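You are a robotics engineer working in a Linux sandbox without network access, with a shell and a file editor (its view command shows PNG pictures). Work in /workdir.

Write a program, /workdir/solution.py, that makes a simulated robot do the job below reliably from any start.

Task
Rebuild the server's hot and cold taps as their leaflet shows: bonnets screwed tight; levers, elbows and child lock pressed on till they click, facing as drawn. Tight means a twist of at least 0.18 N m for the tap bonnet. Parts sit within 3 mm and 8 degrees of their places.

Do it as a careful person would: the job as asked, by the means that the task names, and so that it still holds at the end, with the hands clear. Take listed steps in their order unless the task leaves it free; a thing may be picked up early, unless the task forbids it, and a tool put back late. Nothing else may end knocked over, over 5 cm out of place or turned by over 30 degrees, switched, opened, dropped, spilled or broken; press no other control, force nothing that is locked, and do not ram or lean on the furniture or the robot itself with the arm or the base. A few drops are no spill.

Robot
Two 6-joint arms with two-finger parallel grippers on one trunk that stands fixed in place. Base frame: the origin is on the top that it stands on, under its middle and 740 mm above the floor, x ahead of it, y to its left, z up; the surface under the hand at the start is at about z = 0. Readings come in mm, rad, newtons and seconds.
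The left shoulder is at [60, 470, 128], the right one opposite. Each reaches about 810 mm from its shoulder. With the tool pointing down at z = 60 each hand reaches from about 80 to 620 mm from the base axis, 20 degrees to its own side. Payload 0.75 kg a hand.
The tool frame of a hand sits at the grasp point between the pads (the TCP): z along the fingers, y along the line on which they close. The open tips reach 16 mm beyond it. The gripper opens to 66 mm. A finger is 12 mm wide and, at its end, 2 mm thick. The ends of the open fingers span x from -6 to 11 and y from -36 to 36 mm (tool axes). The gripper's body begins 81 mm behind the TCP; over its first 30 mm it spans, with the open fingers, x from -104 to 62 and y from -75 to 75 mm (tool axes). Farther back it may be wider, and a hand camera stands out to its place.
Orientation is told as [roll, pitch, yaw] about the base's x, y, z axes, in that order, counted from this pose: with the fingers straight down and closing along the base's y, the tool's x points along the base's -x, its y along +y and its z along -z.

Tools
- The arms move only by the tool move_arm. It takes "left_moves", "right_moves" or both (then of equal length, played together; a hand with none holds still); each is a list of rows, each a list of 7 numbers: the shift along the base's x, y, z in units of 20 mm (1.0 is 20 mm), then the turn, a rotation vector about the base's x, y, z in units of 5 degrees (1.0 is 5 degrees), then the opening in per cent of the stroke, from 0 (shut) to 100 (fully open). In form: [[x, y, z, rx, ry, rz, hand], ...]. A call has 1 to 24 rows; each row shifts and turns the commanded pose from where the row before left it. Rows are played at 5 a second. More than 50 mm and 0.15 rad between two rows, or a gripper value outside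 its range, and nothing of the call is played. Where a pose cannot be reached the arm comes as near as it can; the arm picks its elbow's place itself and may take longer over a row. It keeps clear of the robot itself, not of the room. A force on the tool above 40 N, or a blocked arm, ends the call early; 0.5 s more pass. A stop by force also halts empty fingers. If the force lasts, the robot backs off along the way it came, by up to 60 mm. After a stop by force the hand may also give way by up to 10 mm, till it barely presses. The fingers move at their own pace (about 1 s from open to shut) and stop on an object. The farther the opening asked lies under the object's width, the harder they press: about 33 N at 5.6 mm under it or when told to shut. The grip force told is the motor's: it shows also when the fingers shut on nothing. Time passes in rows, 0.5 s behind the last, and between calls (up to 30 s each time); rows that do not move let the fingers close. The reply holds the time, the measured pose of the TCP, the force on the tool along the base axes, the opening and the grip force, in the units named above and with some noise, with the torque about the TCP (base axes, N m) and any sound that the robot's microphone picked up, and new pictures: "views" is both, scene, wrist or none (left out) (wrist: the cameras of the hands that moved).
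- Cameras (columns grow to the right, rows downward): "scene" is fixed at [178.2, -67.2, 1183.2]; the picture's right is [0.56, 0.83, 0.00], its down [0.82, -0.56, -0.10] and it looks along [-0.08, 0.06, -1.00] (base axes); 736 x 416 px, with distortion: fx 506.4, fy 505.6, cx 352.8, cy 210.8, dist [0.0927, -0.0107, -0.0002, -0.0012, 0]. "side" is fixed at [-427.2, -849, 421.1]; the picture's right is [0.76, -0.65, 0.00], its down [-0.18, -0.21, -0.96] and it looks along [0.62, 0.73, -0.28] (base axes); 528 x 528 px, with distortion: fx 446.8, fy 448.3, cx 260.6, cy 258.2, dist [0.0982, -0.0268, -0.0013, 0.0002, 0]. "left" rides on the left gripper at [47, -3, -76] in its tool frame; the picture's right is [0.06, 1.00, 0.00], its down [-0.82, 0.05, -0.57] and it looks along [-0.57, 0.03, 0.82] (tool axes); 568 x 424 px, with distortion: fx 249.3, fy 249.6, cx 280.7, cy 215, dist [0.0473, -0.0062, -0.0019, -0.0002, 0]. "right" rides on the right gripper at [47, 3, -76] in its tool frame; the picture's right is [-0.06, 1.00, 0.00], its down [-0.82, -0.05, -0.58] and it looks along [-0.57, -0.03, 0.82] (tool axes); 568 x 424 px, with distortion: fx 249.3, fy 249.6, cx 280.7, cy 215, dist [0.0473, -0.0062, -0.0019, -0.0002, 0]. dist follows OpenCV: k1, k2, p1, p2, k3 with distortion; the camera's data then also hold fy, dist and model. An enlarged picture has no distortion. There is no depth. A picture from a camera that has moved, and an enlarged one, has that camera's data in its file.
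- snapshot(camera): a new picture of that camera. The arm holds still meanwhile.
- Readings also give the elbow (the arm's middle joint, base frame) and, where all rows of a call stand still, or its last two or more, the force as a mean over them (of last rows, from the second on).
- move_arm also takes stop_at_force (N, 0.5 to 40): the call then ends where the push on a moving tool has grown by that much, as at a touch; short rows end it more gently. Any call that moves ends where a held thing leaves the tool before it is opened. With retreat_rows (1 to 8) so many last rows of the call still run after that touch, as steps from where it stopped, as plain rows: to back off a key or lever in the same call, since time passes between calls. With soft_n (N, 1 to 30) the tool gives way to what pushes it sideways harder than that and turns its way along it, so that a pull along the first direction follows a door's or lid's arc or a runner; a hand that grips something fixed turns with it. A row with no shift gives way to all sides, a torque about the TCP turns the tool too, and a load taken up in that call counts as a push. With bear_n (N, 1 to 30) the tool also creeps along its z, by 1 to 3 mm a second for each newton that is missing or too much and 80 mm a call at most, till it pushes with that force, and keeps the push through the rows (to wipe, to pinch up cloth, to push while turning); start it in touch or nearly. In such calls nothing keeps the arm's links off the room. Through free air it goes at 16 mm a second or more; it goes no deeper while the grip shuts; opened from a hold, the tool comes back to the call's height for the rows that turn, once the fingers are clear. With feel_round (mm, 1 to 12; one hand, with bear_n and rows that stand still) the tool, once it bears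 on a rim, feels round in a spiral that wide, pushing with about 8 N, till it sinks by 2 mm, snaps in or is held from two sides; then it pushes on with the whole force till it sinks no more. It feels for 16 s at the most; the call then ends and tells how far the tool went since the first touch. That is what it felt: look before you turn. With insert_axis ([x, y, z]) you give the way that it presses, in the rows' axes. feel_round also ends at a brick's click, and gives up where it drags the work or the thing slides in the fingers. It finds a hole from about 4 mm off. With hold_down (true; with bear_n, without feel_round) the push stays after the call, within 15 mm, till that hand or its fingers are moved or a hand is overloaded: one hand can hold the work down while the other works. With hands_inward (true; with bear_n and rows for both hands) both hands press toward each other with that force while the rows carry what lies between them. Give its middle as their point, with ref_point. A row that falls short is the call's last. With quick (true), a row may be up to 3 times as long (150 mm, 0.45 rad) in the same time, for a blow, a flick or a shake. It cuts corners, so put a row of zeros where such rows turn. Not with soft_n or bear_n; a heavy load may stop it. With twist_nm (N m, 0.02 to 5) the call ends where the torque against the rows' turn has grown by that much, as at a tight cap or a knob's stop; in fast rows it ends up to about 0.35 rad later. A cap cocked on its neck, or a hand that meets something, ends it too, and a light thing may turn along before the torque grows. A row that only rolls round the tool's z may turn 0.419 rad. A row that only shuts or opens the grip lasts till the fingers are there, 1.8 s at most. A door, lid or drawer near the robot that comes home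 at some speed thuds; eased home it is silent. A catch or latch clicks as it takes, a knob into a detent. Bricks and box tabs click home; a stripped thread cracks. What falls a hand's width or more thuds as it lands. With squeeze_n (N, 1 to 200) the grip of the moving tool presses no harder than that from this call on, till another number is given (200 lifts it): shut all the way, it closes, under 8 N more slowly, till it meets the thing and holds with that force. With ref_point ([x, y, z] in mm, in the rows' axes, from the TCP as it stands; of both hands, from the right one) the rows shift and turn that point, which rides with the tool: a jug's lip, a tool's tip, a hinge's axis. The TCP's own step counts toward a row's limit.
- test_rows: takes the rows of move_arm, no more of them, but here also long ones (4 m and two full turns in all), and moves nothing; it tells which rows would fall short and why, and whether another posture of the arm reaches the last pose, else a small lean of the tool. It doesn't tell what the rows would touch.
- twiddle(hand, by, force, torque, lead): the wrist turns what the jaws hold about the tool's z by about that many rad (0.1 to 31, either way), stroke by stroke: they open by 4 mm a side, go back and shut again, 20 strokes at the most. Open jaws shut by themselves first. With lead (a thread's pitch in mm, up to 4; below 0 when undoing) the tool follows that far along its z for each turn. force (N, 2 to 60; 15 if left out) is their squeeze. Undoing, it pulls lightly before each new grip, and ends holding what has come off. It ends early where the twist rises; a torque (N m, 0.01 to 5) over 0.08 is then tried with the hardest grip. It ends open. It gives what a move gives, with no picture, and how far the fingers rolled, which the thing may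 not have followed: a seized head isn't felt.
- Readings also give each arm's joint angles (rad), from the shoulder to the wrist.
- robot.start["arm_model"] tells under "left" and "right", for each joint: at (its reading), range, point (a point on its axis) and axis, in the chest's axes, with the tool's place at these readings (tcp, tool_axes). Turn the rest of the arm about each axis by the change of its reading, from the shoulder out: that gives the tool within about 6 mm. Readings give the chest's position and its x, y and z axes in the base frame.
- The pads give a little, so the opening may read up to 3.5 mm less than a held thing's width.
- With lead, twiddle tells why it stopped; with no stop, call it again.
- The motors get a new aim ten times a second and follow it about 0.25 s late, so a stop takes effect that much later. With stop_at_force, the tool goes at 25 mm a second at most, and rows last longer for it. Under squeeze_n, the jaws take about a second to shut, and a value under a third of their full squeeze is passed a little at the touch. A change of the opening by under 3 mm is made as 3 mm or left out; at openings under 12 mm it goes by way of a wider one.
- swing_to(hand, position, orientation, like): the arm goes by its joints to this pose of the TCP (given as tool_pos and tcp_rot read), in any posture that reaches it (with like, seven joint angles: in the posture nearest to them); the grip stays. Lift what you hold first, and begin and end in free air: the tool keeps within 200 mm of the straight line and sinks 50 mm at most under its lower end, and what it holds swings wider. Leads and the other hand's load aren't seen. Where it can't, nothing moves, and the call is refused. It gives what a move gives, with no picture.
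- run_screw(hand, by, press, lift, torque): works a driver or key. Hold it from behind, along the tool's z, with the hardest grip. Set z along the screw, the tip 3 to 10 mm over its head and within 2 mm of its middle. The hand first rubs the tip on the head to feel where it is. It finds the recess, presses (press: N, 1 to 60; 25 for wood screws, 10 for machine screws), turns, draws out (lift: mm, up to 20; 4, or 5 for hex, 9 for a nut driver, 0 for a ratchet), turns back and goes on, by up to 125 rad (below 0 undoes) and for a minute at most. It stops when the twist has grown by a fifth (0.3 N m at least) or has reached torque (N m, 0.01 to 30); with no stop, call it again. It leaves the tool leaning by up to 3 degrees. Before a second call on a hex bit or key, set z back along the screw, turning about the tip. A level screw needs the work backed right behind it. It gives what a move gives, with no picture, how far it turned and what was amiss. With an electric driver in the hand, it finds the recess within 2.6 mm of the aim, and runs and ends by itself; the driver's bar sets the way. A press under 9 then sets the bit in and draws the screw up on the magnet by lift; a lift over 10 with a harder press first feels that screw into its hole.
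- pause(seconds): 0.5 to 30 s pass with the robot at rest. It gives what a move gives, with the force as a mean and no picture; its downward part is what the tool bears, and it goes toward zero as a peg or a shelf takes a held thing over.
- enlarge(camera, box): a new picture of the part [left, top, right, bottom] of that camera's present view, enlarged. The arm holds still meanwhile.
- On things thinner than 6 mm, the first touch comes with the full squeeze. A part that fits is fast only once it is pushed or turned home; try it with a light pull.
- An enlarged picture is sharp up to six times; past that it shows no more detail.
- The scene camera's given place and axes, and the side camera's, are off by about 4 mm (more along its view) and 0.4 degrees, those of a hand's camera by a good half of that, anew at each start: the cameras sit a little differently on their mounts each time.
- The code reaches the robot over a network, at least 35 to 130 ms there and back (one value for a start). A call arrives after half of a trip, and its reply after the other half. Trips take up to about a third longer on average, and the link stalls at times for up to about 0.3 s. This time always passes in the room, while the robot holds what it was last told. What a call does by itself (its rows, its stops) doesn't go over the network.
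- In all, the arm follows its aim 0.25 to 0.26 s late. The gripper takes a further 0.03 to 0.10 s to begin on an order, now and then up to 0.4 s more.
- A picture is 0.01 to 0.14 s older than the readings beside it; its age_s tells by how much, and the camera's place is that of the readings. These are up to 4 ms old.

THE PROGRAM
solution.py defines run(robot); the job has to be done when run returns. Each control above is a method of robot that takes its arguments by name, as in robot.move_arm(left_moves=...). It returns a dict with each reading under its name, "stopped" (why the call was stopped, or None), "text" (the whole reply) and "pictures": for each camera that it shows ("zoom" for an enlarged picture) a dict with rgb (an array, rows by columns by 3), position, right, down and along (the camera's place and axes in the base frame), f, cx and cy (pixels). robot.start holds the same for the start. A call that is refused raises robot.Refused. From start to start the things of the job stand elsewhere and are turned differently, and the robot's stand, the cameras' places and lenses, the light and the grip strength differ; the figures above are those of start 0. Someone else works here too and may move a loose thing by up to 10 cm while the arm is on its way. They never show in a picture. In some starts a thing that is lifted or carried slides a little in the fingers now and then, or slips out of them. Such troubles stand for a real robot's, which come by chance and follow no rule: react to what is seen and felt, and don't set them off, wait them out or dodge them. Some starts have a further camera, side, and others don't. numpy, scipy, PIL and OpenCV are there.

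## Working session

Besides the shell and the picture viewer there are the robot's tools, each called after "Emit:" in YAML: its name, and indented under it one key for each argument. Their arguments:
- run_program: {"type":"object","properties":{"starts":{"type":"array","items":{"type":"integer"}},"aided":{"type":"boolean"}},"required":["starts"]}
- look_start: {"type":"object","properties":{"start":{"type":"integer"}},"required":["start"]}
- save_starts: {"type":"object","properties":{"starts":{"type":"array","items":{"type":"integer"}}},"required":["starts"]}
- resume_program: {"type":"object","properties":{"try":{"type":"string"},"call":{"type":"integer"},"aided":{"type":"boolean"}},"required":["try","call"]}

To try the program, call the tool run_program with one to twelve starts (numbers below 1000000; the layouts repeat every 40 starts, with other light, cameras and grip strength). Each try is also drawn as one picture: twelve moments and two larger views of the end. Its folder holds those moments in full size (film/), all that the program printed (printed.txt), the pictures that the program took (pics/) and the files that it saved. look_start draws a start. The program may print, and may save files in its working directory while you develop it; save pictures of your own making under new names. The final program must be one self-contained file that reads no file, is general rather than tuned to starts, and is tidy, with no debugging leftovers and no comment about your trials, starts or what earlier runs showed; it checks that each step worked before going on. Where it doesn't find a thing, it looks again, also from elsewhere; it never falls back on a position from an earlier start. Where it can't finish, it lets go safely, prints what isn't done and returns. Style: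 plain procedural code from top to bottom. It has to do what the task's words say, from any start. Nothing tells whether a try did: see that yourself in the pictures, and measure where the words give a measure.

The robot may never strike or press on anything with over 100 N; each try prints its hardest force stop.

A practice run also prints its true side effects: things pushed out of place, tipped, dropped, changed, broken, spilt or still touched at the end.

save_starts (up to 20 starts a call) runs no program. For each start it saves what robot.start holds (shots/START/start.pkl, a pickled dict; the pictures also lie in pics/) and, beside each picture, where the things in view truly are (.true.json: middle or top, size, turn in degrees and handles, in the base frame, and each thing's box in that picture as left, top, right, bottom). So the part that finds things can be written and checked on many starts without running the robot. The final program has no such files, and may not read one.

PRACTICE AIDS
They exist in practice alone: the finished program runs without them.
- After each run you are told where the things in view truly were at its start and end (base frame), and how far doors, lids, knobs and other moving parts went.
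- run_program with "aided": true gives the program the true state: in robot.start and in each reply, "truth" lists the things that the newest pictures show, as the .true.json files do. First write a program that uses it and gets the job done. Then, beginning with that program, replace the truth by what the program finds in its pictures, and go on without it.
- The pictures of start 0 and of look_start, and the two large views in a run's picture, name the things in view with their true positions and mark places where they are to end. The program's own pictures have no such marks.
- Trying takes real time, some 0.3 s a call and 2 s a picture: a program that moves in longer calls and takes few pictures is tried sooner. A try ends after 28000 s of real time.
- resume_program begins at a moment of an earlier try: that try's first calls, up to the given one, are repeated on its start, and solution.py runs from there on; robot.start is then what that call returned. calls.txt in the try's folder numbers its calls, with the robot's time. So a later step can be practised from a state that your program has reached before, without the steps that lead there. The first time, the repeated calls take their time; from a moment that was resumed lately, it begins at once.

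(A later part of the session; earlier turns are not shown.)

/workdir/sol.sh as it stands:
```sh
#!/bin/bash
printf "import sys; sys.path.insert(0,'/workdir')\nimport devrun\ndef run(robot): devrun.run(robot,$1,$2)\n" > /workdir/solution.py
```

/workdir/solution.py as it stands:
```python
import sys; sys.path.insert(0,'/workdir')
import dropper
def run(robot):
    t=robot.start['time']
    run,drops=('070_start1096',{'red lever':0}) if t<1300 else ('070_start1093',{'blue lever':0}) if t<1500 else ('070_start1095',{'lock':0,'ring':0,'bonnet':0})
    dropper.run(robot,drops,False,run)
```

```bash
cd /workdir && cp main.py good_073.py && cat devrun.py && sed -n 1,700p main.py
```

```text
"""dev only: runs main.run with event logging"""
import sys; sys.path.insert(0,'/workdir')
import harness as H, numpy as np, pickle, os, traceback, time, shutil, importlib.util
from harness import P
NAMES={'cup':'valve cup','stem':'valve stem','spring':'valve spring','ring':'sealing ring','bonnet':'tap bonnet','elbow':'inlet elbow','red lever':'red tap lever','blue lever':'blue tap lever','lock':'child lock button'}
LOOKS=45
def r1(v): return np.round(np.asarray(v,float),1).tolist()
def r0(v): return np.round(np.asarray(v,float)).astype(int).tolist()
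def instrument(M,d='.',save=True):
    os.makedirs(d+'/fits',exist_ok=True); S=H.STATE; last={}; HELD=open(d+'/held.pkl','wb')
    def wrap(name,after=None,before=None):
        f=getattr(M,name,None)
        if f is None: return
        def g(*a,**k):
            b=before(*a,**k) if before else None
            r=f(*a,**k)
            if after:
                try: after(r,b,*a,**k)
                except Exception as e: P('logerr',name,repr(e))
            return r
        setattr(M,name,g)
    def pic(view,shape,pose,screens=()):
        S['k']+=1
        if save: H.cv2.imwrite(d+'/fits/%03d.jpg'%S['k'],H.draw(M,view,shape,pose,screens,step=2),[H.cv2.IMWRITE_JPEG_QUALITY,85])
        return 'pic%d'%S['k']
    def TT(kind,near):
        t=H.truth(NAMES[kind],near)[:1]
        return 'TRUE %s z%s yaw%d tilt%d'%(r0(t[0]['centre'][:2]),r0(t[0]['foot_top_z']),t[0]['yaw'],t[0]['tilt']) if t else ''
    def desc(p): return '%s%s q%.2f%s%s'%(p.kind,r0(M.place_of(p)),p.quality,'' if p.pose[2,2]>.95 else ' up%.1f'%p.pose[2,2],'n' if p.near else '')
    wrap('hand_view',lambda r,b,*a,**k:last.update(view=r))
    wrap('locate',lambda r,b,*a,**k:last.update(loc=r))
    wrap('fit',lambda r,b,*a,**k:last.update(fit=r,q=max(last.get('q',0),r.quality)))
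    wrap('colour_share',lambda r,b,*a,**k:last.update(col=r))
    wrap('calibrate',lambda r,b,job:P('CALIB',r,r1(job.unit[:3,3]),[r1(np.degrees(a.offsets)) for a in job.arms]))
    wrap('search',lambda r,b,job,names,*a:P('SEARCHED',names if len(names)==1 else 'all','missing',M.missing(job,names),[desc(p) for p in job.things if p.side is None and (p.quality<.7 if len(names)>1 else p.kind in names)]))
    wrap('look_closer',lambda r,b,job,part,arm=None:P(' closer',desc(part),'->',[desc(p) for p in M.loose(job,part.kind)],pic(last['view'],M.SHAPES[part.kind],min(M.loose(job,part.kind)+[part],key=lambda p:M.norm(M.place_of(p)-M.place_of(part))+20*(p is part)).pose)))
    wrap('move_part',lambda r,b,job,plan:r or P('MOVE FAILED'),lambda job,plan:P('==',desc(plan.part),'side',plan.target.side,plan.arm.hand,'cost %.1f %.1f'%(plan.cost,plan.way.cost),'sort',r0(plan.way.sort),'q',r1(M.joints_for(plan.arm,plan.part.pose@plan.way.grip))))
    wrap('look_at_part',lambda r,b,job,arm,part,*a:P('  look',r,'q%.2f col%.2f'%(last['loc'].quality,last.get('col',0)),'d',r1(M.place_of(part)-b),pic(last['view'],M.SHAPES[part.kind],last['loc'].pose)),lambda job,arm,part,*a:M.place_of(part))
    wrap('close_on',lambda r,b,job,plan:P('  grip w%.1f f%.1f'%(plan.arm.width,job.reply[plan.arm.hand+'_gripper_force']),'miss',r1(M.miss(plan.arm,plan.start))))
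    def lih(r,b,job,plan,*a):
        arm=plan.arm; A=M.frame(M.PINCH); dd=M.six_of(M.inv(A)@plan.held@M.inv(b)@A); pose=arm.pose@plan.held
        v=last['view']; pickle.dump(dict(n=S['n'],kind=plan.part.kind,way=plan.way,pose=arm.pose,width=arm.width,before=b,after=plan.held,ok=bool(r),png=H.cv2.imencode('.png',v.rgb)[1],mask=H.cv2.imencode('.png',v.mask)[1],f=v.f,centre=v.centre,cam=v.pose),HELD); HELD.flush()
        P('  held' if r else '  NOT HELD','q%.2f w%.1f'%(last['q'],arm.width),'d',r1(dd[:3]),r0(np.degrees(dd[3:])),pic(last['view'],M.held_shapes(arm,plan)[0],pose),'' if r else TT(plan.part.kind,pose[:3,3]))
    wrap('look_in_hand',lih,lambda job,plan,*a:(last.update(q=0),plan.held)[1])
    wrap('unit_shift',lambda r,b,job,view,point,*a:last.update(us='us q%.2f %s'%(last['fit'].quality,r1(M.apply(r,point)-point))))
    wrap('stir_down',lambda r,b,job,arm,start,goal,*a:P('  lowered',r,last.get('us'),'from',b[0],'to',r1(M.apply(arm.pose,M.PINCH)-M.apply(goal,M.PINCH)),'dF',r0(np.array(job.reply[arm.hand+'_ft_force'])-b[1]),'w%.1f'%arm.width,'lean',int(M.angle_between(goal[:3,2],[0,0,-1]))),lambda job,arm,start,*a:(r1(M.apply(arm.pose,M.PINCH)-M.apply(start,M.PINCH)),np.array(job.reply[arm.hand+'_ft_force'])))
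    def ins(r,b,job,arm,part,side,*a):
        o=M.inv(M.seat_of(job,part.kind,side))@part.pose
        P('  INSPECT',part.kind,side,r,'q%.2f col%.2f'%(part.quality,last.get('col',0)),r1(o[:3,3]),'tilt%d turn%d'%(M.angle_between(o[:3,2],[0,0,1]),M.heading(o[:3,0])),last.get('us'),pic(last['view'],M.SHAPES[part.kind],part.pose,M.placed(M.UNIT,job.unit)),TT(part.kind,part.pose[:3,3]))
    wrap('inspect',ins)
    wrap('come_down_on',lambda r,b,job,arm,part,h,roll,*a:P('  down on',part.kind,arm.hand,'h%.1f roll%d'%(h,roll),r is not None,last.get('us')))
    def tw(r,b,job,arm,point,first,lastr,*a):
        if abs(first-lastr)>6 or r>.012: P('   twist %d..%d lag %.3f w%.1f'%(first,lastr,r,arm.width),job.reply[arm.hand+'_torque'],r1(M.apply(arm.pose,M.PINCH)-point))
    wrap('twist',tw)
    wrap('set_grip',lambda r,b,job,arm,o,**k:abs(o-35.4)<.5 and k and P('  light grip w%.1f f%.1f'%(arm.width,job.reply[arm.hand+'_gripper_force'])))
    wrap('settle',lambda r,b,job,arm,goal,*a:a==(0.45,0.9) and P('  ring at',r1(M.apply(arm.pose,M.PINCH)-M.apply(goal,M.PINCH)),'lean',int(M.angle_between(goal[:3,2],[0,0,-1])),'w%.1f'%arm.width,last.get('us')))
    def pl(r,b,job,arm,*a,**k):
        if last.get('pressing'): P('    play',r,'tipz %.1f'%M.apply(arm.pose,M.TIP)[2],job.reply[arm.hand+'_ft_force']) if len(a[0])==11 else None
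    wrap('play',pl)
    wrap('press',lambda r,b,job,part:(last.update(pressing=0),P('  PRESSED',part.kind,r,'clicked',part.clicked)),lambda *a:last.update(pressing=1))
    wrap('screw_down',lambda r,b,job,part:P('  SCREWED',r))
    wrap('put_back',None,lambda job,plan:P('PUT BACK',plan.part.kind))
    wrap('put_down',lambda r,b,job,plan:r and P('  put down',r0(job.things[-1].pose[:3,3]),TT(plan.part.kind,job.things[-1].pose[:3,3])))
    wrap('lower',lambda r,b,job,plan,goal,attempt:(r is None or r>=3.2) and P('  STUCK',plan.part.kind,r and round(r,1),'attempt',attempt))
    wrap('feel_way_in',lambda r,b,job,arm:P('  FELT',r1(arm.pose[:3,3]),arm.order_known,'w%.1f'%arm.width))
    wrap('fasten',lambda r,b,job,part:r or P('FASTEN FAILED',part.kind,part.side))
    wrap('assemble',lambda r,b,job:P('ASSEMBLED',r))
    wrap('confirm',lambda r,b,job,view,part:P('CONFIRM',desc(part),'q%.2f'%last['loc'].quality,last['loc'].count,pic(view,M.SHAPES[part.kind],last['loc'].pose)))
    wrap('look_for_strays',None,lambda job,arm,name:P('STRAYS',name))
    def guard(job,arm,point,distance,*a):
        last['far']=last.get('far',0)+(distance==150)
        if last['far']>LOOKS: raise RuntimeError('dev: search too long')
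    wrap('go_look',None,guard)
    wrap('hook_out',lambda r,b,job,plan:P('HOOKED',r,r0(M.place_of(plan.target.hooked)),TT('spring',M.place_of(plan.target.hooked))),lambda job,plan:P('  hook at',r1(M.place_of(plan.target.hooked)),TT('spring',M.place_of(plan.target.hooked))))
    wrap('settle',lambda r,b,job,arm,goal,*a:r or P('  settle failed',r1(M.miss(arm,goal)),r1(arm.q),job.reply[arm.hand+'_ft_force']))
    def ck(job,name):
        rb=job.robot; job.robot=None; pickle.dump((job,S['n']),open(d+'/ck_%s.pkl'%name.replace(' ',''),'wb')); job.robot=rb; P('STEP',name,'cpu %d'%time.process_time())
    ktd=M.kinds_to_do
    def kinds(job):
        t=ktd(job)
        if t and t[0]!=last.get('step'): last['step']=t[0]; ck(job,t[0])
        return [] if t and t[0]==H.STATE.get('stop') else t
    M.kinds_to_do=kinds
def load_main(path):
    spec=importlib.util.spec_from_file_location('M',path); M=importlib.util.module_from_spec(spec); spec.loader.exec_module(M); return M
def upgrade(M,job,name):
    order=list(M.KINDS); job.in_hand=None
    for t in job.things:
        t.glimpsed=False
        if not hasattr(t,'fast'): t.fast=t.side is not None and order.index(t.kind)<order.index(name); t.clicked=False
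def run(robot,resume=None,stop=None):
    shutil.copy('/workdir/main.py','main_used.py'); M=load_main('main_used.py')
    robot=H.Proxy(robot); instrument(M); H.STATE['stop']=stop
    try:
        if resume:
            f='at_%d'%resume[2] if len(resume)==3 else 'ck_'+resume[1].replace(' ','')
            job,n=pickle.load(open('/workdir/runs/%s/%s.pkl'%(resume[0],f),'rb')); job.robot=robot; H.STATE['n']=n; upgrade(M,job,resume[1])
            if os.path.exists('/workdir/hook.py'): exec(open('/workdir/hook.py').read(),dict(M=M,job=job,P=P,np=np))
            print(M.assemble(job)); M.stand_back(job)
        else: M.run(robot)
    except Exception:
        e=traceback.format_exc(); P('DEV ABORT' if 'dev: ' in e[-60:] else e); print(e[-40:] if 'dev: ' in e[-60:] else e[-400:])
    P('END cpu %d'%time.process_time())
"""Rebuilds the server's hot and cold taps as their leaflet shows.

Things are located by fitting their outlines to the edges in pictures. The tap unit itself
serves to calibrate both arms. Lengths are in mm; a pose is a 4 x 4 matrix in the base frame.
"""
from collections import Counter
from itertools import product
from types import SimpleNamespace as Record

import cv2
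import numpy as np
from scipy.optimize import least_squares
from scipy.spatial.transform import Rotation

inv = np.linalg.inv
norm = np.linalg.norm


# ---------------------------------------------------------------------------------- geometry

def unit(v):
    v = np.asarray(v, float)
    return v / np.maximum(norm(v, axis=-1, keepdims=True), 1e-12)


def pose_of(axes, place):
    pose = np.zeros(np.shape(axes)[:-2] + (4, 4))
    pose[..., :3, :3], pose[..., :3, 3], pose[..., 3, 3] = axes, place, 1
    return pose


def frame(place=(0, 0, 0), degrees=(0, 0, 0)):
    """The pose at a place, turned by a rotation vector in degrees."""
    return pose_of(Rotation.from_rotvec(np.radians(degrees)).as_matrix(), place)


def swing(point, degrees):
    """The turn about a point."""
    return frame(point, degrees) @ frame(-np.asarray(point))


def motion(six):
    """The pose for a shift and a rotation vector in rad."""
    return pose_of(Rotation.from_rotvec(six[..., 3:]).as_matrix(), six[..., :3])


def six_of(pose):
    turn = Rotation.from_matrix(pose[..., :3, :3]).as_rotvec()
    return np.concatenate([pose[..., :3, 3], turn], -1)


def apply(pose, points):
    return np.asarray(points, float) @ pose[:3, :3].T + pose[:3, 3]


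def lifted(pose, height):
    return frame((0, 0, height)) @ pose


def level_ways(step):
    """Level unit vectors all round, some degrees apart."""
    angles = np.radians(range(0, 360, step))
    return np.c_[np.cos(angles), np.sin(angles), 0 * angles]


def angle_between(a, b):
    return np.degrees(np.arccos(np.clip(np.sum(unit(a) * unit(b), -1), -1, 1)))


def heading(v):
    return np.degrees(np.arctan2(v[1], v[0]))


# ------------------------------------------------------------------------------------ shapes
# A shape is a list of pieces: turned bodies, boxes and drawn lines.

def turned(profile, rings=(), bore=(), at=np.eye(4)):
    """A body about z. Profile, visible rings and bore are lists of (height, radius)."""
    profile = np.array(profile, float)
    low, high, radius = profile[0, 0], profile[-1, 0], profile[:, 1].max()
    return Record(form="turned", at=at, profile=profile, rings=rings, bore=np.array(bore, float),
                  middle=np.array([0, 0, (low + high) / 2]),
                  half=np.array([radius, radius, (high - low) / 2]))


def box(half, at, rounding=0.0):
    return Record(form="box", at=at, middle=np.zeros(3), half=np.array(half, float),
                  rounding=rounding)


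def drawn(points):
    return Record(form="drawn", at=np.eye(4), points=np.array(points, float))


def placed(shape, pose):
    return [Record(**{**vars(piece), "at": pose @ piece.at}) for piece in shape]


def solid(shape):
    return [piece for piece in shape if piece.form != "drawn"]


def middle_of(shape):
    corners = np.vstack([apply(p.at, p.middle + p.half * np.array([[1], [-1]]))
                         for p in solid(shape)])
    return (corners.min(0) + corners.max(0)) / 2


def hull_points(piece):
    """Points whose convex hull is the piece, with some more along its length."""
    if piece.form == "box":
        steps = np.linspace(-1, 1, 4)
        return apply(piece.at, piece.half * np.stack(np.meshgrid(*[steps] * 3), -1).reshape(-1, 3))
    z = np.r_[piece.profile[:, 0], np.linspace(*piece.profile[[0, -1], 0], 5)][:, None]
    r, a = np.interp(z, *piece.profile.T), np.radians(np.arange(0, 360, 15))
    return apply(piece.at, np.stack([r * np.cos(a), r * np.sin(a), z + 0 * a], -1).reshape(-1, 3))


def heights_of(shape, pose):
    z = apply(pose, np.vstack([hull_points(piece) for piece in solid(shape)]))[:, 2]
    return z.min(), z.max()


def inner_points(shape):
    points = []
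    for piece in solid(shape):
        steps = np.stack(np.meshgrid(*[np.linspace(-0.85, 0.85, 6)] * 3), -1).reshape(-1, 3)
        grid = apply(piece.at, piece.middle + piece.half * steps)
        points.append(grid[encloses(piece, grid)])
    return np.vstack(points)


def covering_balls(shape, margin):
    """Balls (x, y, z, radius, margin) in a row along each piece."""
    balls = []
    for piece in solid(shape):
        wide = piece.half[0] if piece.form == "turned" else norm(piece.half[:2])
        count = int(piece.half[2] / wide) + 1
        step = piece.half[2] / count
        for z in step * np.arange(1 - count, count, 2):
            balls.append([*apply(piece.at, piece.middle + [0, 0, z]), np.hypot(wide, step), margin])
    return balls


def round_about(point, radius):
    return point + radius * np.vstack([np.eye(3), -np.eye(3)])


def encloses(piece, points, skin=0.15):
    p = apply(inv(piece.at), points)
    if piece.form == "box":
        return distance_to(piece, points) < -skin
    z, r = p[..., 2], np.hypot(p[..., 0], p[..., 1])
    wall = np.minimum(np.interp(z - skin, *piece.profile.T), np.interp(z + skin, *piece.profile.T))
    inside = (np.abs(z - piece.middle[2]) < piece.half[2] - skin) & (r < wall - skin)
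    return inside & (r > np.interp(z, *piece.bore.T) + skin) if len(piece.bore) else inside


def distance_to(piece, points):
    """Signed distance to a box, or to the cylinder round a turned body."""
    p = np.abs(apply(inv(piece.at), points) - piece.middle)
    if piece.form == "box":
        d = p - (piece.half - piece.rounding)
        return norm(np.maximum(d, 0), axis=-1) + np.minimum(d.max(-1), 0) - piece.rounding
    side, end = np.hypot(p[..., 0], p[..., 1]) - piece.half[0], p[..., 2] - piece.half[2]
    outside = np.hypot(np.maximum(side, 0), np.maximum(end, 0))
    return outside + np.minimum(np.maximum(side, end), 0)


def along_line(a, b, step):
    count = max(1, int(norm(b - a) / step))
< truncated lines 275-496 >
...  by_feel=True, top=(28, 0)),
    "red lever": lever_kind(HOT, [(15, 95), (22, 150), (5, 43)], 17),
    "blue lever": lever_kind(COLD, [(10, 101), (11, 150), (240, 305)], 12),
    "lock": kind([HOT], [(45, 101), (14, 150), (88, 120), (30, 101), (48, 150), (70, 120)],
                 [UPRIGHT, LYING, INVERTED], [hold((0, 0, 6.5), 18)], 114, 121, 116, 12,
                 top=(13.6, 0)),
}


# ---------------------------------------------------------------------------------- pictures

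def camera_pose(picture):
    u, _, v = np.linalg.svd(np.array([picture["right"], picture["down"], picture["along"]]).T)
    return pose_of(u @ v, picture["position"])


def shrunk(picture, f):
    """A picture with no longer a focal length than f: its edges are crisper, its grain is less."""
    share = min(f / picture["f"], 1.0)
    rgb = cv2.resize(picture["rgb"], None, fx=share, fy=share, interpolation=cv2.INTER_AREA)
    centre = {key: (picture[key] + 0.5) * share - 0.5 for key in ("cx", "cy")}
    return {**picture, **centre, "rgb": rgb, "f": picture["f"] * share}


def make_view(picture, pose=None):
    """An undistorted picture in Lab colours, with its camera and a mask of what to ignore."""
    rgb, f = picture["rgb"], picture["f"]
    centre = np.array([picture["cx"], picture["cy"]])
    mask = np.zeros(rgb.shape[:2], np.uint8)
    if "dist" in picture:
        given = np.array([[f, 0, centre[0]], [0, picture.get("fy", f), centre[1]], [0, 0, 1]])
        square = np.array([[f, 0, centre[0]], [0, f, centre[1]], [0, 0, 1]])
        x, y = cv2.initUndistortRectifyMap(given, np.array(picture["dist"], float), None, square,
                                           rgb.shape[1::-1], cv2.CV_32FC1)
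        rgb = cv2.remap(rgb, x, y, cv2.INTER_LINEAR, None, cv2.BORDER_REPLICATE)
        mask = cv2.remap(mask, x, y, cv2.INTER_NEAREST, None, cv2.BORDER_CONSTANT, 1)
    smooth = cv2.GaussianBlur(rgb.astype(np.float32) / 255, (0, 0), 0.8)
    return Record(rgb=rgb, lab=cv2.cvtColor(smooth, cv2.COLOR_RGB2Lab), f=f, centre=centre,
                  pose=camera_pose(picture) if pose is None else pose, size=rgb.shape[1::-1],
                  mask=mask, responses={})


def pixels(view, points):
    p = apply(inv(view.pose), points)
    return p[..., :2] / np.maximum(p[..., 2:], 1.0) * view.f + view.centre


def on_plane(view, pixel, height):
    """Where the ray through a pixel meets a level plane."""
    ray = view.pose[:3, :3] @ np.r_[(np.asarray(pixel) - view.centre) / view.f, 1]
    return view.pose[:3, 3] + ray * (height - view.pose[2, 3]) / min(ray[2], -1e-3)


def in_sight(view, points):
    u = pixels(view, points)
    seen = (u > 3).all(1) & (u < np.array(view.size) - 4).all(1)
    seen[seen] = view.mask[u[seen, 1].astype(int), u[seen, 0].astype(int)] == 0
    return seen


def mask_out(view, points, margin):
    """Ignores the convex hull of some points, widened by a margin in pixels."""
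    hull = cv2.convexHull(np.clip(pixels(view, points), -9000, 9000).astype(np.int32))
    cv2.fillConvexPoly(view.mask, hull, 1)
    cv2.polylines(view.mask, [hull], True, 1, 2 * int(np.ceil(margin)) + 1)


def outline(view, shape, pose, step, screens=()):
    """The visible edge points of a shape and their directions, in the shape's frame."""
    eye = apply(inv(pose), view.pose[:3, 3])
    points, directions = (np.vstack(x) for x in zip(*(edges_of(p, eye, step) for p in shape)))
    seen = in_sight(view, apply(pose, points))
    seen[seen] = ~hidden_by(shape + placed(screens, inv(pose)), points[seen], eye)
    return points[seen], directions[seen]


def pixel_normals(view, pose, points, directions):
    u = pixels(view, apply(pose, points))
    t = unit(pixels(view, apply(pose, points + 0.05 * directions)) - u)
    return u, np.c_[-t[:, 1], t[:, 0]]


def shade_gain(lightness):
    """How much more a step in colour counts in deep shade."""
    return np.clip(32 / (lightness + 1), 1, 3)


def nearest_edges(view, u, normals, width):
    """For each pixel the offset along its normal to the likeliest edge, and a weight."""
    pitch = max(0.5, width / 5)
    offsets = np.arange(-16, 17) * pitch
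    image = view.lab if pitch < 1.3 else cv2.GaussianBlur(view.lab, (0, 0), 0.6 * pitch)
    profile = 0
    for aside in (-1.5, 0, 1.5):
        start = u + aside * np.c_[normals[:, 1], -normals[:, 0]]
        at = (start[:, None] + offsets[:, None] * normals[:, None]).astype(np.float32)
        profile += cv2.remap(image, at, None, cv2.INTER_LINEAR, None, cv2.BORDER_REPLICATE) / 3
    slope = norm(profile[:, 2:] - profile[:, :-2], axis=2) / (2 * min(pitch, 1.3))
    before, here, after, offsets = slope[:, :-2], slope[:, 1:-1], slope[:, 2:], offsets[2:-2]
    strength = here * shade_gain(profile[:, 2:-2, 0])
    score = (here >= before) * (here >= after) * np.minimum(strength, 12)
    score = score * np.exp(-0.5 * (offsets / (1.5 * width)) ** 2)
    best = np.arange(len(u)), score.argmax(1)
    a, b, c = before[best], here[best], after[best]
    fine = np.clip(0.5 * (a - c) / np.minimum(a - 2 * b + c, -1e-6), -0.5, 0.5)
    weight = (score[best] > 0) * strength[best] ** 2 / (strength[best] ** 2 + 1.5 ** 2)
    return offsets[best[1]] + pitch * fine, weight


def fit(view, shape, pose, about, spread, start=None, widths=(6, 4, 2.5, 1.5, 1, 1), step=1.0,
        screens=()):
    """Moves a shape from its expected pose till its outline lies on the picture's edges.

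    The spread (3 x mm, 3 x degrees) tells how well that pose is known, along and round the axes
    of the frame `about`. The quality is the share of the outline that found an edge.
    """
    local = inv(about) @ pose
    shape = placed(shape, local)
    now = about if start is None else start @ inv(local)
    prior = np.diag(np.r_[spread[:3], np.radians(spread[3:])] ** -2.0)
    for i, width in enumerate(widths):
        if i % 2 == 0 or i == len(widths) - 1:
            points, directions = outline(view, shape, now, step, screens)
        if len(points) < 8:
            return Record(pose=pose, quality=0.0, count=0, covariance=inv(prior))
        u, normals = pixel_normals(view, now, points, directions)
        offset, weight = nearest_edges(view, u, normals, width)
        seen_from = inv(view.pose) @ now
        p = apply(seen_from, points)
        pull = np.c_[normals, -np.sum(normals * p[:, :2], 1) / p[:, 2]] * view.f / p[:, 2:]
        pull = pull @ seen_from[:3, :3]
        jacobian = np.c_[pull, np.cross(points, pull)]
        so_far, x = six_of(inv(about) @ now), np.zeros(6)
        for scale in (width, width, width / 2, width / 2, width / 2):
            w = weight / (1 + ((offset - jacobian @ x) / scale) ** 2) ** 2 / (2 * width ** 2)
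            information = jacobian.T @ (jacobian * w[:, None]) + prior
            x = np.linalg.solve(information, jacobian.T @ (w * offset) - prior @ so_far)
        now = now @ motion(x)
    quality = float(np.mean(weight * np.exp(-0.5 * (offset - jacobian @ x) ** 2)))
    return Record(pose=now @ local, quality=quality, count=len(points),
                  covariance=inv(information))


def edge_responses(view, shrink):
    """How much each pixel of the shrunk picture looks like an edge, for eight directions."""
    if shrink not in view.responses:
        image = cv2.resize(view.lab, None, fx=1 / shrink, fy=1 / shrink,
                           interpolation=cv2.INTER_AREA)
        gx, gy = cv2.Sobel(image, -1, 1, 0) / 8, cv2.Sobel(image, -1, 0, 1) / 8
        xx, xy, yy = (gx * gx).sum(2), (gx * gy).sum(2), (gy * gy).sum(2)
        layers, faint = [], (3 / shade_gain(image[..., 0])) ** 2
        for a in np.arange(8) * np.pi / 8:
            c, s = float(np.cos(a)), float(np.sin(a))
            energy = np.maximum(c * c * xx + 2 * c * s * xy + s * s * yy, 0)
            r = (energy / (xx + yy + 1e-6)) ** 4 * energy / (energy + faint)
            layers.append(cv2.GaussianBlur(r, (0, 0), 0.9) - 0.7 * cv2.GaussianBlur(r, (0, 0), 5))
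        view.responses[shrink] = np.array(layers)
    return view.responses[shrink]


def best_shift(view, shape, pose, reach, shrink, step, screens=()):
    """Slides an outline over the picture by up to `reach` pixels: best score and its shift."""
    points, directions = outline(view, shape, pose, step, screens)
    if len(points) < 8:
        return 0.0, np.zeros(2)
    u, normals = pixel_normals(view, pose, points, directions)
    n = int(reach / shrink) + 1
    responses = edge_responses(view, shrink)
    heeded = cv2.resize(view.mask, responses.shape[:0:-1], interpolation=cv2.INTER_NEAREST) == 0
    padded = np.pad(responses * heeded, ((0, 0), (n, n + 1), (n, n + 1)))
    layer = np.round(np.arctan2(normals[:, 1], normals[:, 0]) / np.pi * 8).astype(int) % 8
    corner = np.round((u + 0.5) / shrink - 0.5).astype(int)
    score = sum(padded[k, y:y + 2 * n + 1, x:x + 2 * n + 1] for k, (x, y) in zip(layer, corner))
    y, x = np.unravel_index(score.argmax(), score.shape)
    return float(score.max()) / (len(points) + 10), shrink * np.array([x - n, y - n], float)


def swung(view, pose, point, shift):
    """A pose turned about the camera so that a point of it moves by some pixels."""
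    eye = view.pose[:3, 3]
    ray = view.pose[:3, :3] @ np.r_[(pixels(view, point) + shift - view.centre) / view.f, 1]
    turn = np.degrees(np.cross(unit(point - eye), unit(ray)))
    return swing(eye, turn) @ pose


def slid(view, pose, point, shift):
    """A pose shifted level so that a point of it moves by some pixels."""
    return frame(on_plane(view, pixels(view, point) + shift, point[2]) - point) @ pose


def scale_at(view, point):
    """Pixels to the mm."""
    return view.f / max(apply(inv(view.pose), point)[2], 30.0)


def locate(view, shape, poses, reach, grain, spread, screens=(), keep=2):
    """The best fit of a shape within some reach of any of some poses, sought at some grain."""
    centre, trials = middle_of(shape), []
    for pose in poses:
        middle = apply(pose, centre)
        scale = scale_at(view, middle)
        shrink = int(np.clip(round(grain * scale), 1, 6))
        score, shift = best_shift(view, shape, pose, reach * scale, shrink, 1.5 * grain, screens)
        trials.append((score, slid(view, pose, middle, shift), shrink))
    trials.sort(key=lambda trial: -trial[0])
    fits = [fit(view, shape, pose, frame(apply(pose, centre)), spread, None,
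                np.maximum(shrink * np.array([2, 1.5, 1, 0.6, 0, 0]), 1), grain, screens)
            for _, pose, shrink in trials[:keep]]
    return max(fits, key=lambda found: found.quality * min(found.count / 30, 1))


# -------------------------------------------------------------------------------------- arms
# Joint angles q are the true ones, counted alike for both arms; a reading is q - offsets.

HANDS = ("left", "right")
FINGERS_DOWN = np.diag([-1.0, 1.0, -1.0])
LOWEST = np.array([-2.4, -1.6, 0.3, -2.3, 0.3, -2.9])
HIGHEST = np.array([2.4, 1.17, 2.85, 2.3, 2.12, 2.9])
FRICTION = np.array([2.2, 3.5, 7.0, 1.5, 2.5, 2.0]) / 1000
STROKE = 66.0


def read_pose(reply, hand):
    axes = Rotation.from_euler("xyz", reply[hand + "_tcp_rot"]).as_matrix() @ FINGERS_DOWN
    return pose_of(axes, reply[hand + "_tool_pos"])


def arm_links(arm, q):
    """The tool's pose, the elbow and the wrist for one or many sets of joint angles."""
    yaw, rise = q[..., 0], q[..., 1] + arm.bend
    elbow = arm.shoulder + arm.upper * np.stack(
        [np.cos(yaw) * np.sin(rise), np.sin(yaw) * np.sin(rise), np.cos(rise)], -1)
    forearm = Rotation.from_euler("ZY", np.stack([yaw, q[..., 1] + q[..., 2] - np.pi / 2], -1))
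    wrist = elbow + arm.fore * forearm.apply([1, 0, 0])
    axes = (forearm * Rotation.from_euler("XYX", q[..., 3:])).as_matrix()
    axes = axes[..., [2, 1, 0]] * [-1, 1, 1]
    return pose_of(axes, wrist + arm.tool * axes[..., 2]), elbow, wrist


def tool_pose(arm, q):
    return arm_links(arm, q)[0]


def joints_for(arm, pose):
    """Joint angles for one or many poses; too far a pose gets the arm stretched straight."""
    wrist = pose[..., :3, 3] - arm.tool * pose[..., :3, 2] - arm.shoulder
    far = norm(wrist, axis=-1)
    upper, fore = arm.upper, arm.fore
    at_shoulder = np.arccos(np.clip((far ** 2 + upper ** 2 - fore ** 2) / (2 * far * upper), -1, 1))
    at_elbow = np.arccos(np.clip((upper ** 2 + fore ** 2 - far ** 2) / (2 * upper * fore), -1, 1))
    yaw = np.arctan2(wrist[..., 1], wrist[..., 0])
    shoulder = np.arccos(wrist[..., 2] / far) - at_shoulder - arm.bend
    elbow = np.pi - at_elbow + arm.bend
    forearm = Rotation.from_euler("ZY", np.stack([yaw, shoulder + elbow - np.pi / 2], -1))
    hand = Rotation.from_matrix((pose[..., :3, :3] * [-1, 1, 1])[..., [2, 1, 0]])
    return np.concatenate([np.stack([yaw, shoulder, elbow], -1),
                           (forearm.inv() * hand).as_euler("XYX")], -1)


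def in_range(arm, q):
    q = q - arm.offsets
    return ((q > LOWEST) & (q < HIGHEST)).all(-1)


def make_arm(start, hand):
    """offsets: the readings' errors; mount: the camera's pose in the tool frame; order: the pose
    last ordered; lag: how far the joints have lately stayed behind their orders."""
    model = start["arm_model"][hand]
    shoulder, elbow, wrist = np.array(model["point"])[[1, 3, 5]]
    upper = elbow - shoulder
    out = np.cross(model["axis"][1], [0, 0, 1])
    picture = start["pictures"][hand]
    read = read_pose(start, hand)
    arm = Record(hand=hand, side=np.sign(shoulder[1]),
                 shoulder=shoulder + np.round(start["chest position"]), upper=norm(upper),
                 bend=np.arctan2(upper @ out, upper[2]) - model["at"][1],
                 fore=norm(wrist - elbow), tool=norm(model["tcp"] - wrist),
                 offsets=np.zeros(6), given_mount=inv(read) @ camera_pose(picture),
                 lens=make_view(picture), order=read, order_known=False, opening=STROKE,
                 lag=np.zeros(6))
    arm.mount = arm.given_mount
    return arm


def take_readings(job, reply):
    job.reply = reply
    for arm in job.arms:
        arm.q = joints_for(arm, read_pose(reply, arm.hand)) + arm.offsets
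        arm.pose = tool_pose(arm, arm.q)
        arm.width = reply[arm.hand + "_width"]
    return reply


def drag(arm, q):
    """How far the joints' orders lie beyond them: a part for weight, and a part for friction."""
    pose, _, wrist = arm_links(arm, q)
    wrist, tool = (norm(p[..., :2] - arm.shoulder[:2], axis=-1) for p in (wrist, pose[..., :3, 3]))
    weight, friction = np.zeros(np.shape(q)), np.zeros(np.shape(q)) + FRICTION
    weight[..., 1] = 0.001 - 2.45e-5 * (wrist + tool)
    weight[..., 2] = -0.0045 - 6e-5 * (tool - wrist)
    friction[..., 1] += 1.6e-5 * (wrist + tool)
    return weight + arm.lag, friction


def orders_for(arm, path):
    """Joint orders that lead along a path although each joint sticks within a band of friction."""
    orders, rest, sense = [], arm.q, np.zeros(6)
    for q, weight, friction in zip(path, *drag(arm, np.array(path))):
```

```bash
cd /workdir && ./sol.sh None None && cat solution.py
```

```text
import sys; sys.path.insert(0,'/workdir')
import devrun
def run(robot): devrun.run(robot,None,None)
```

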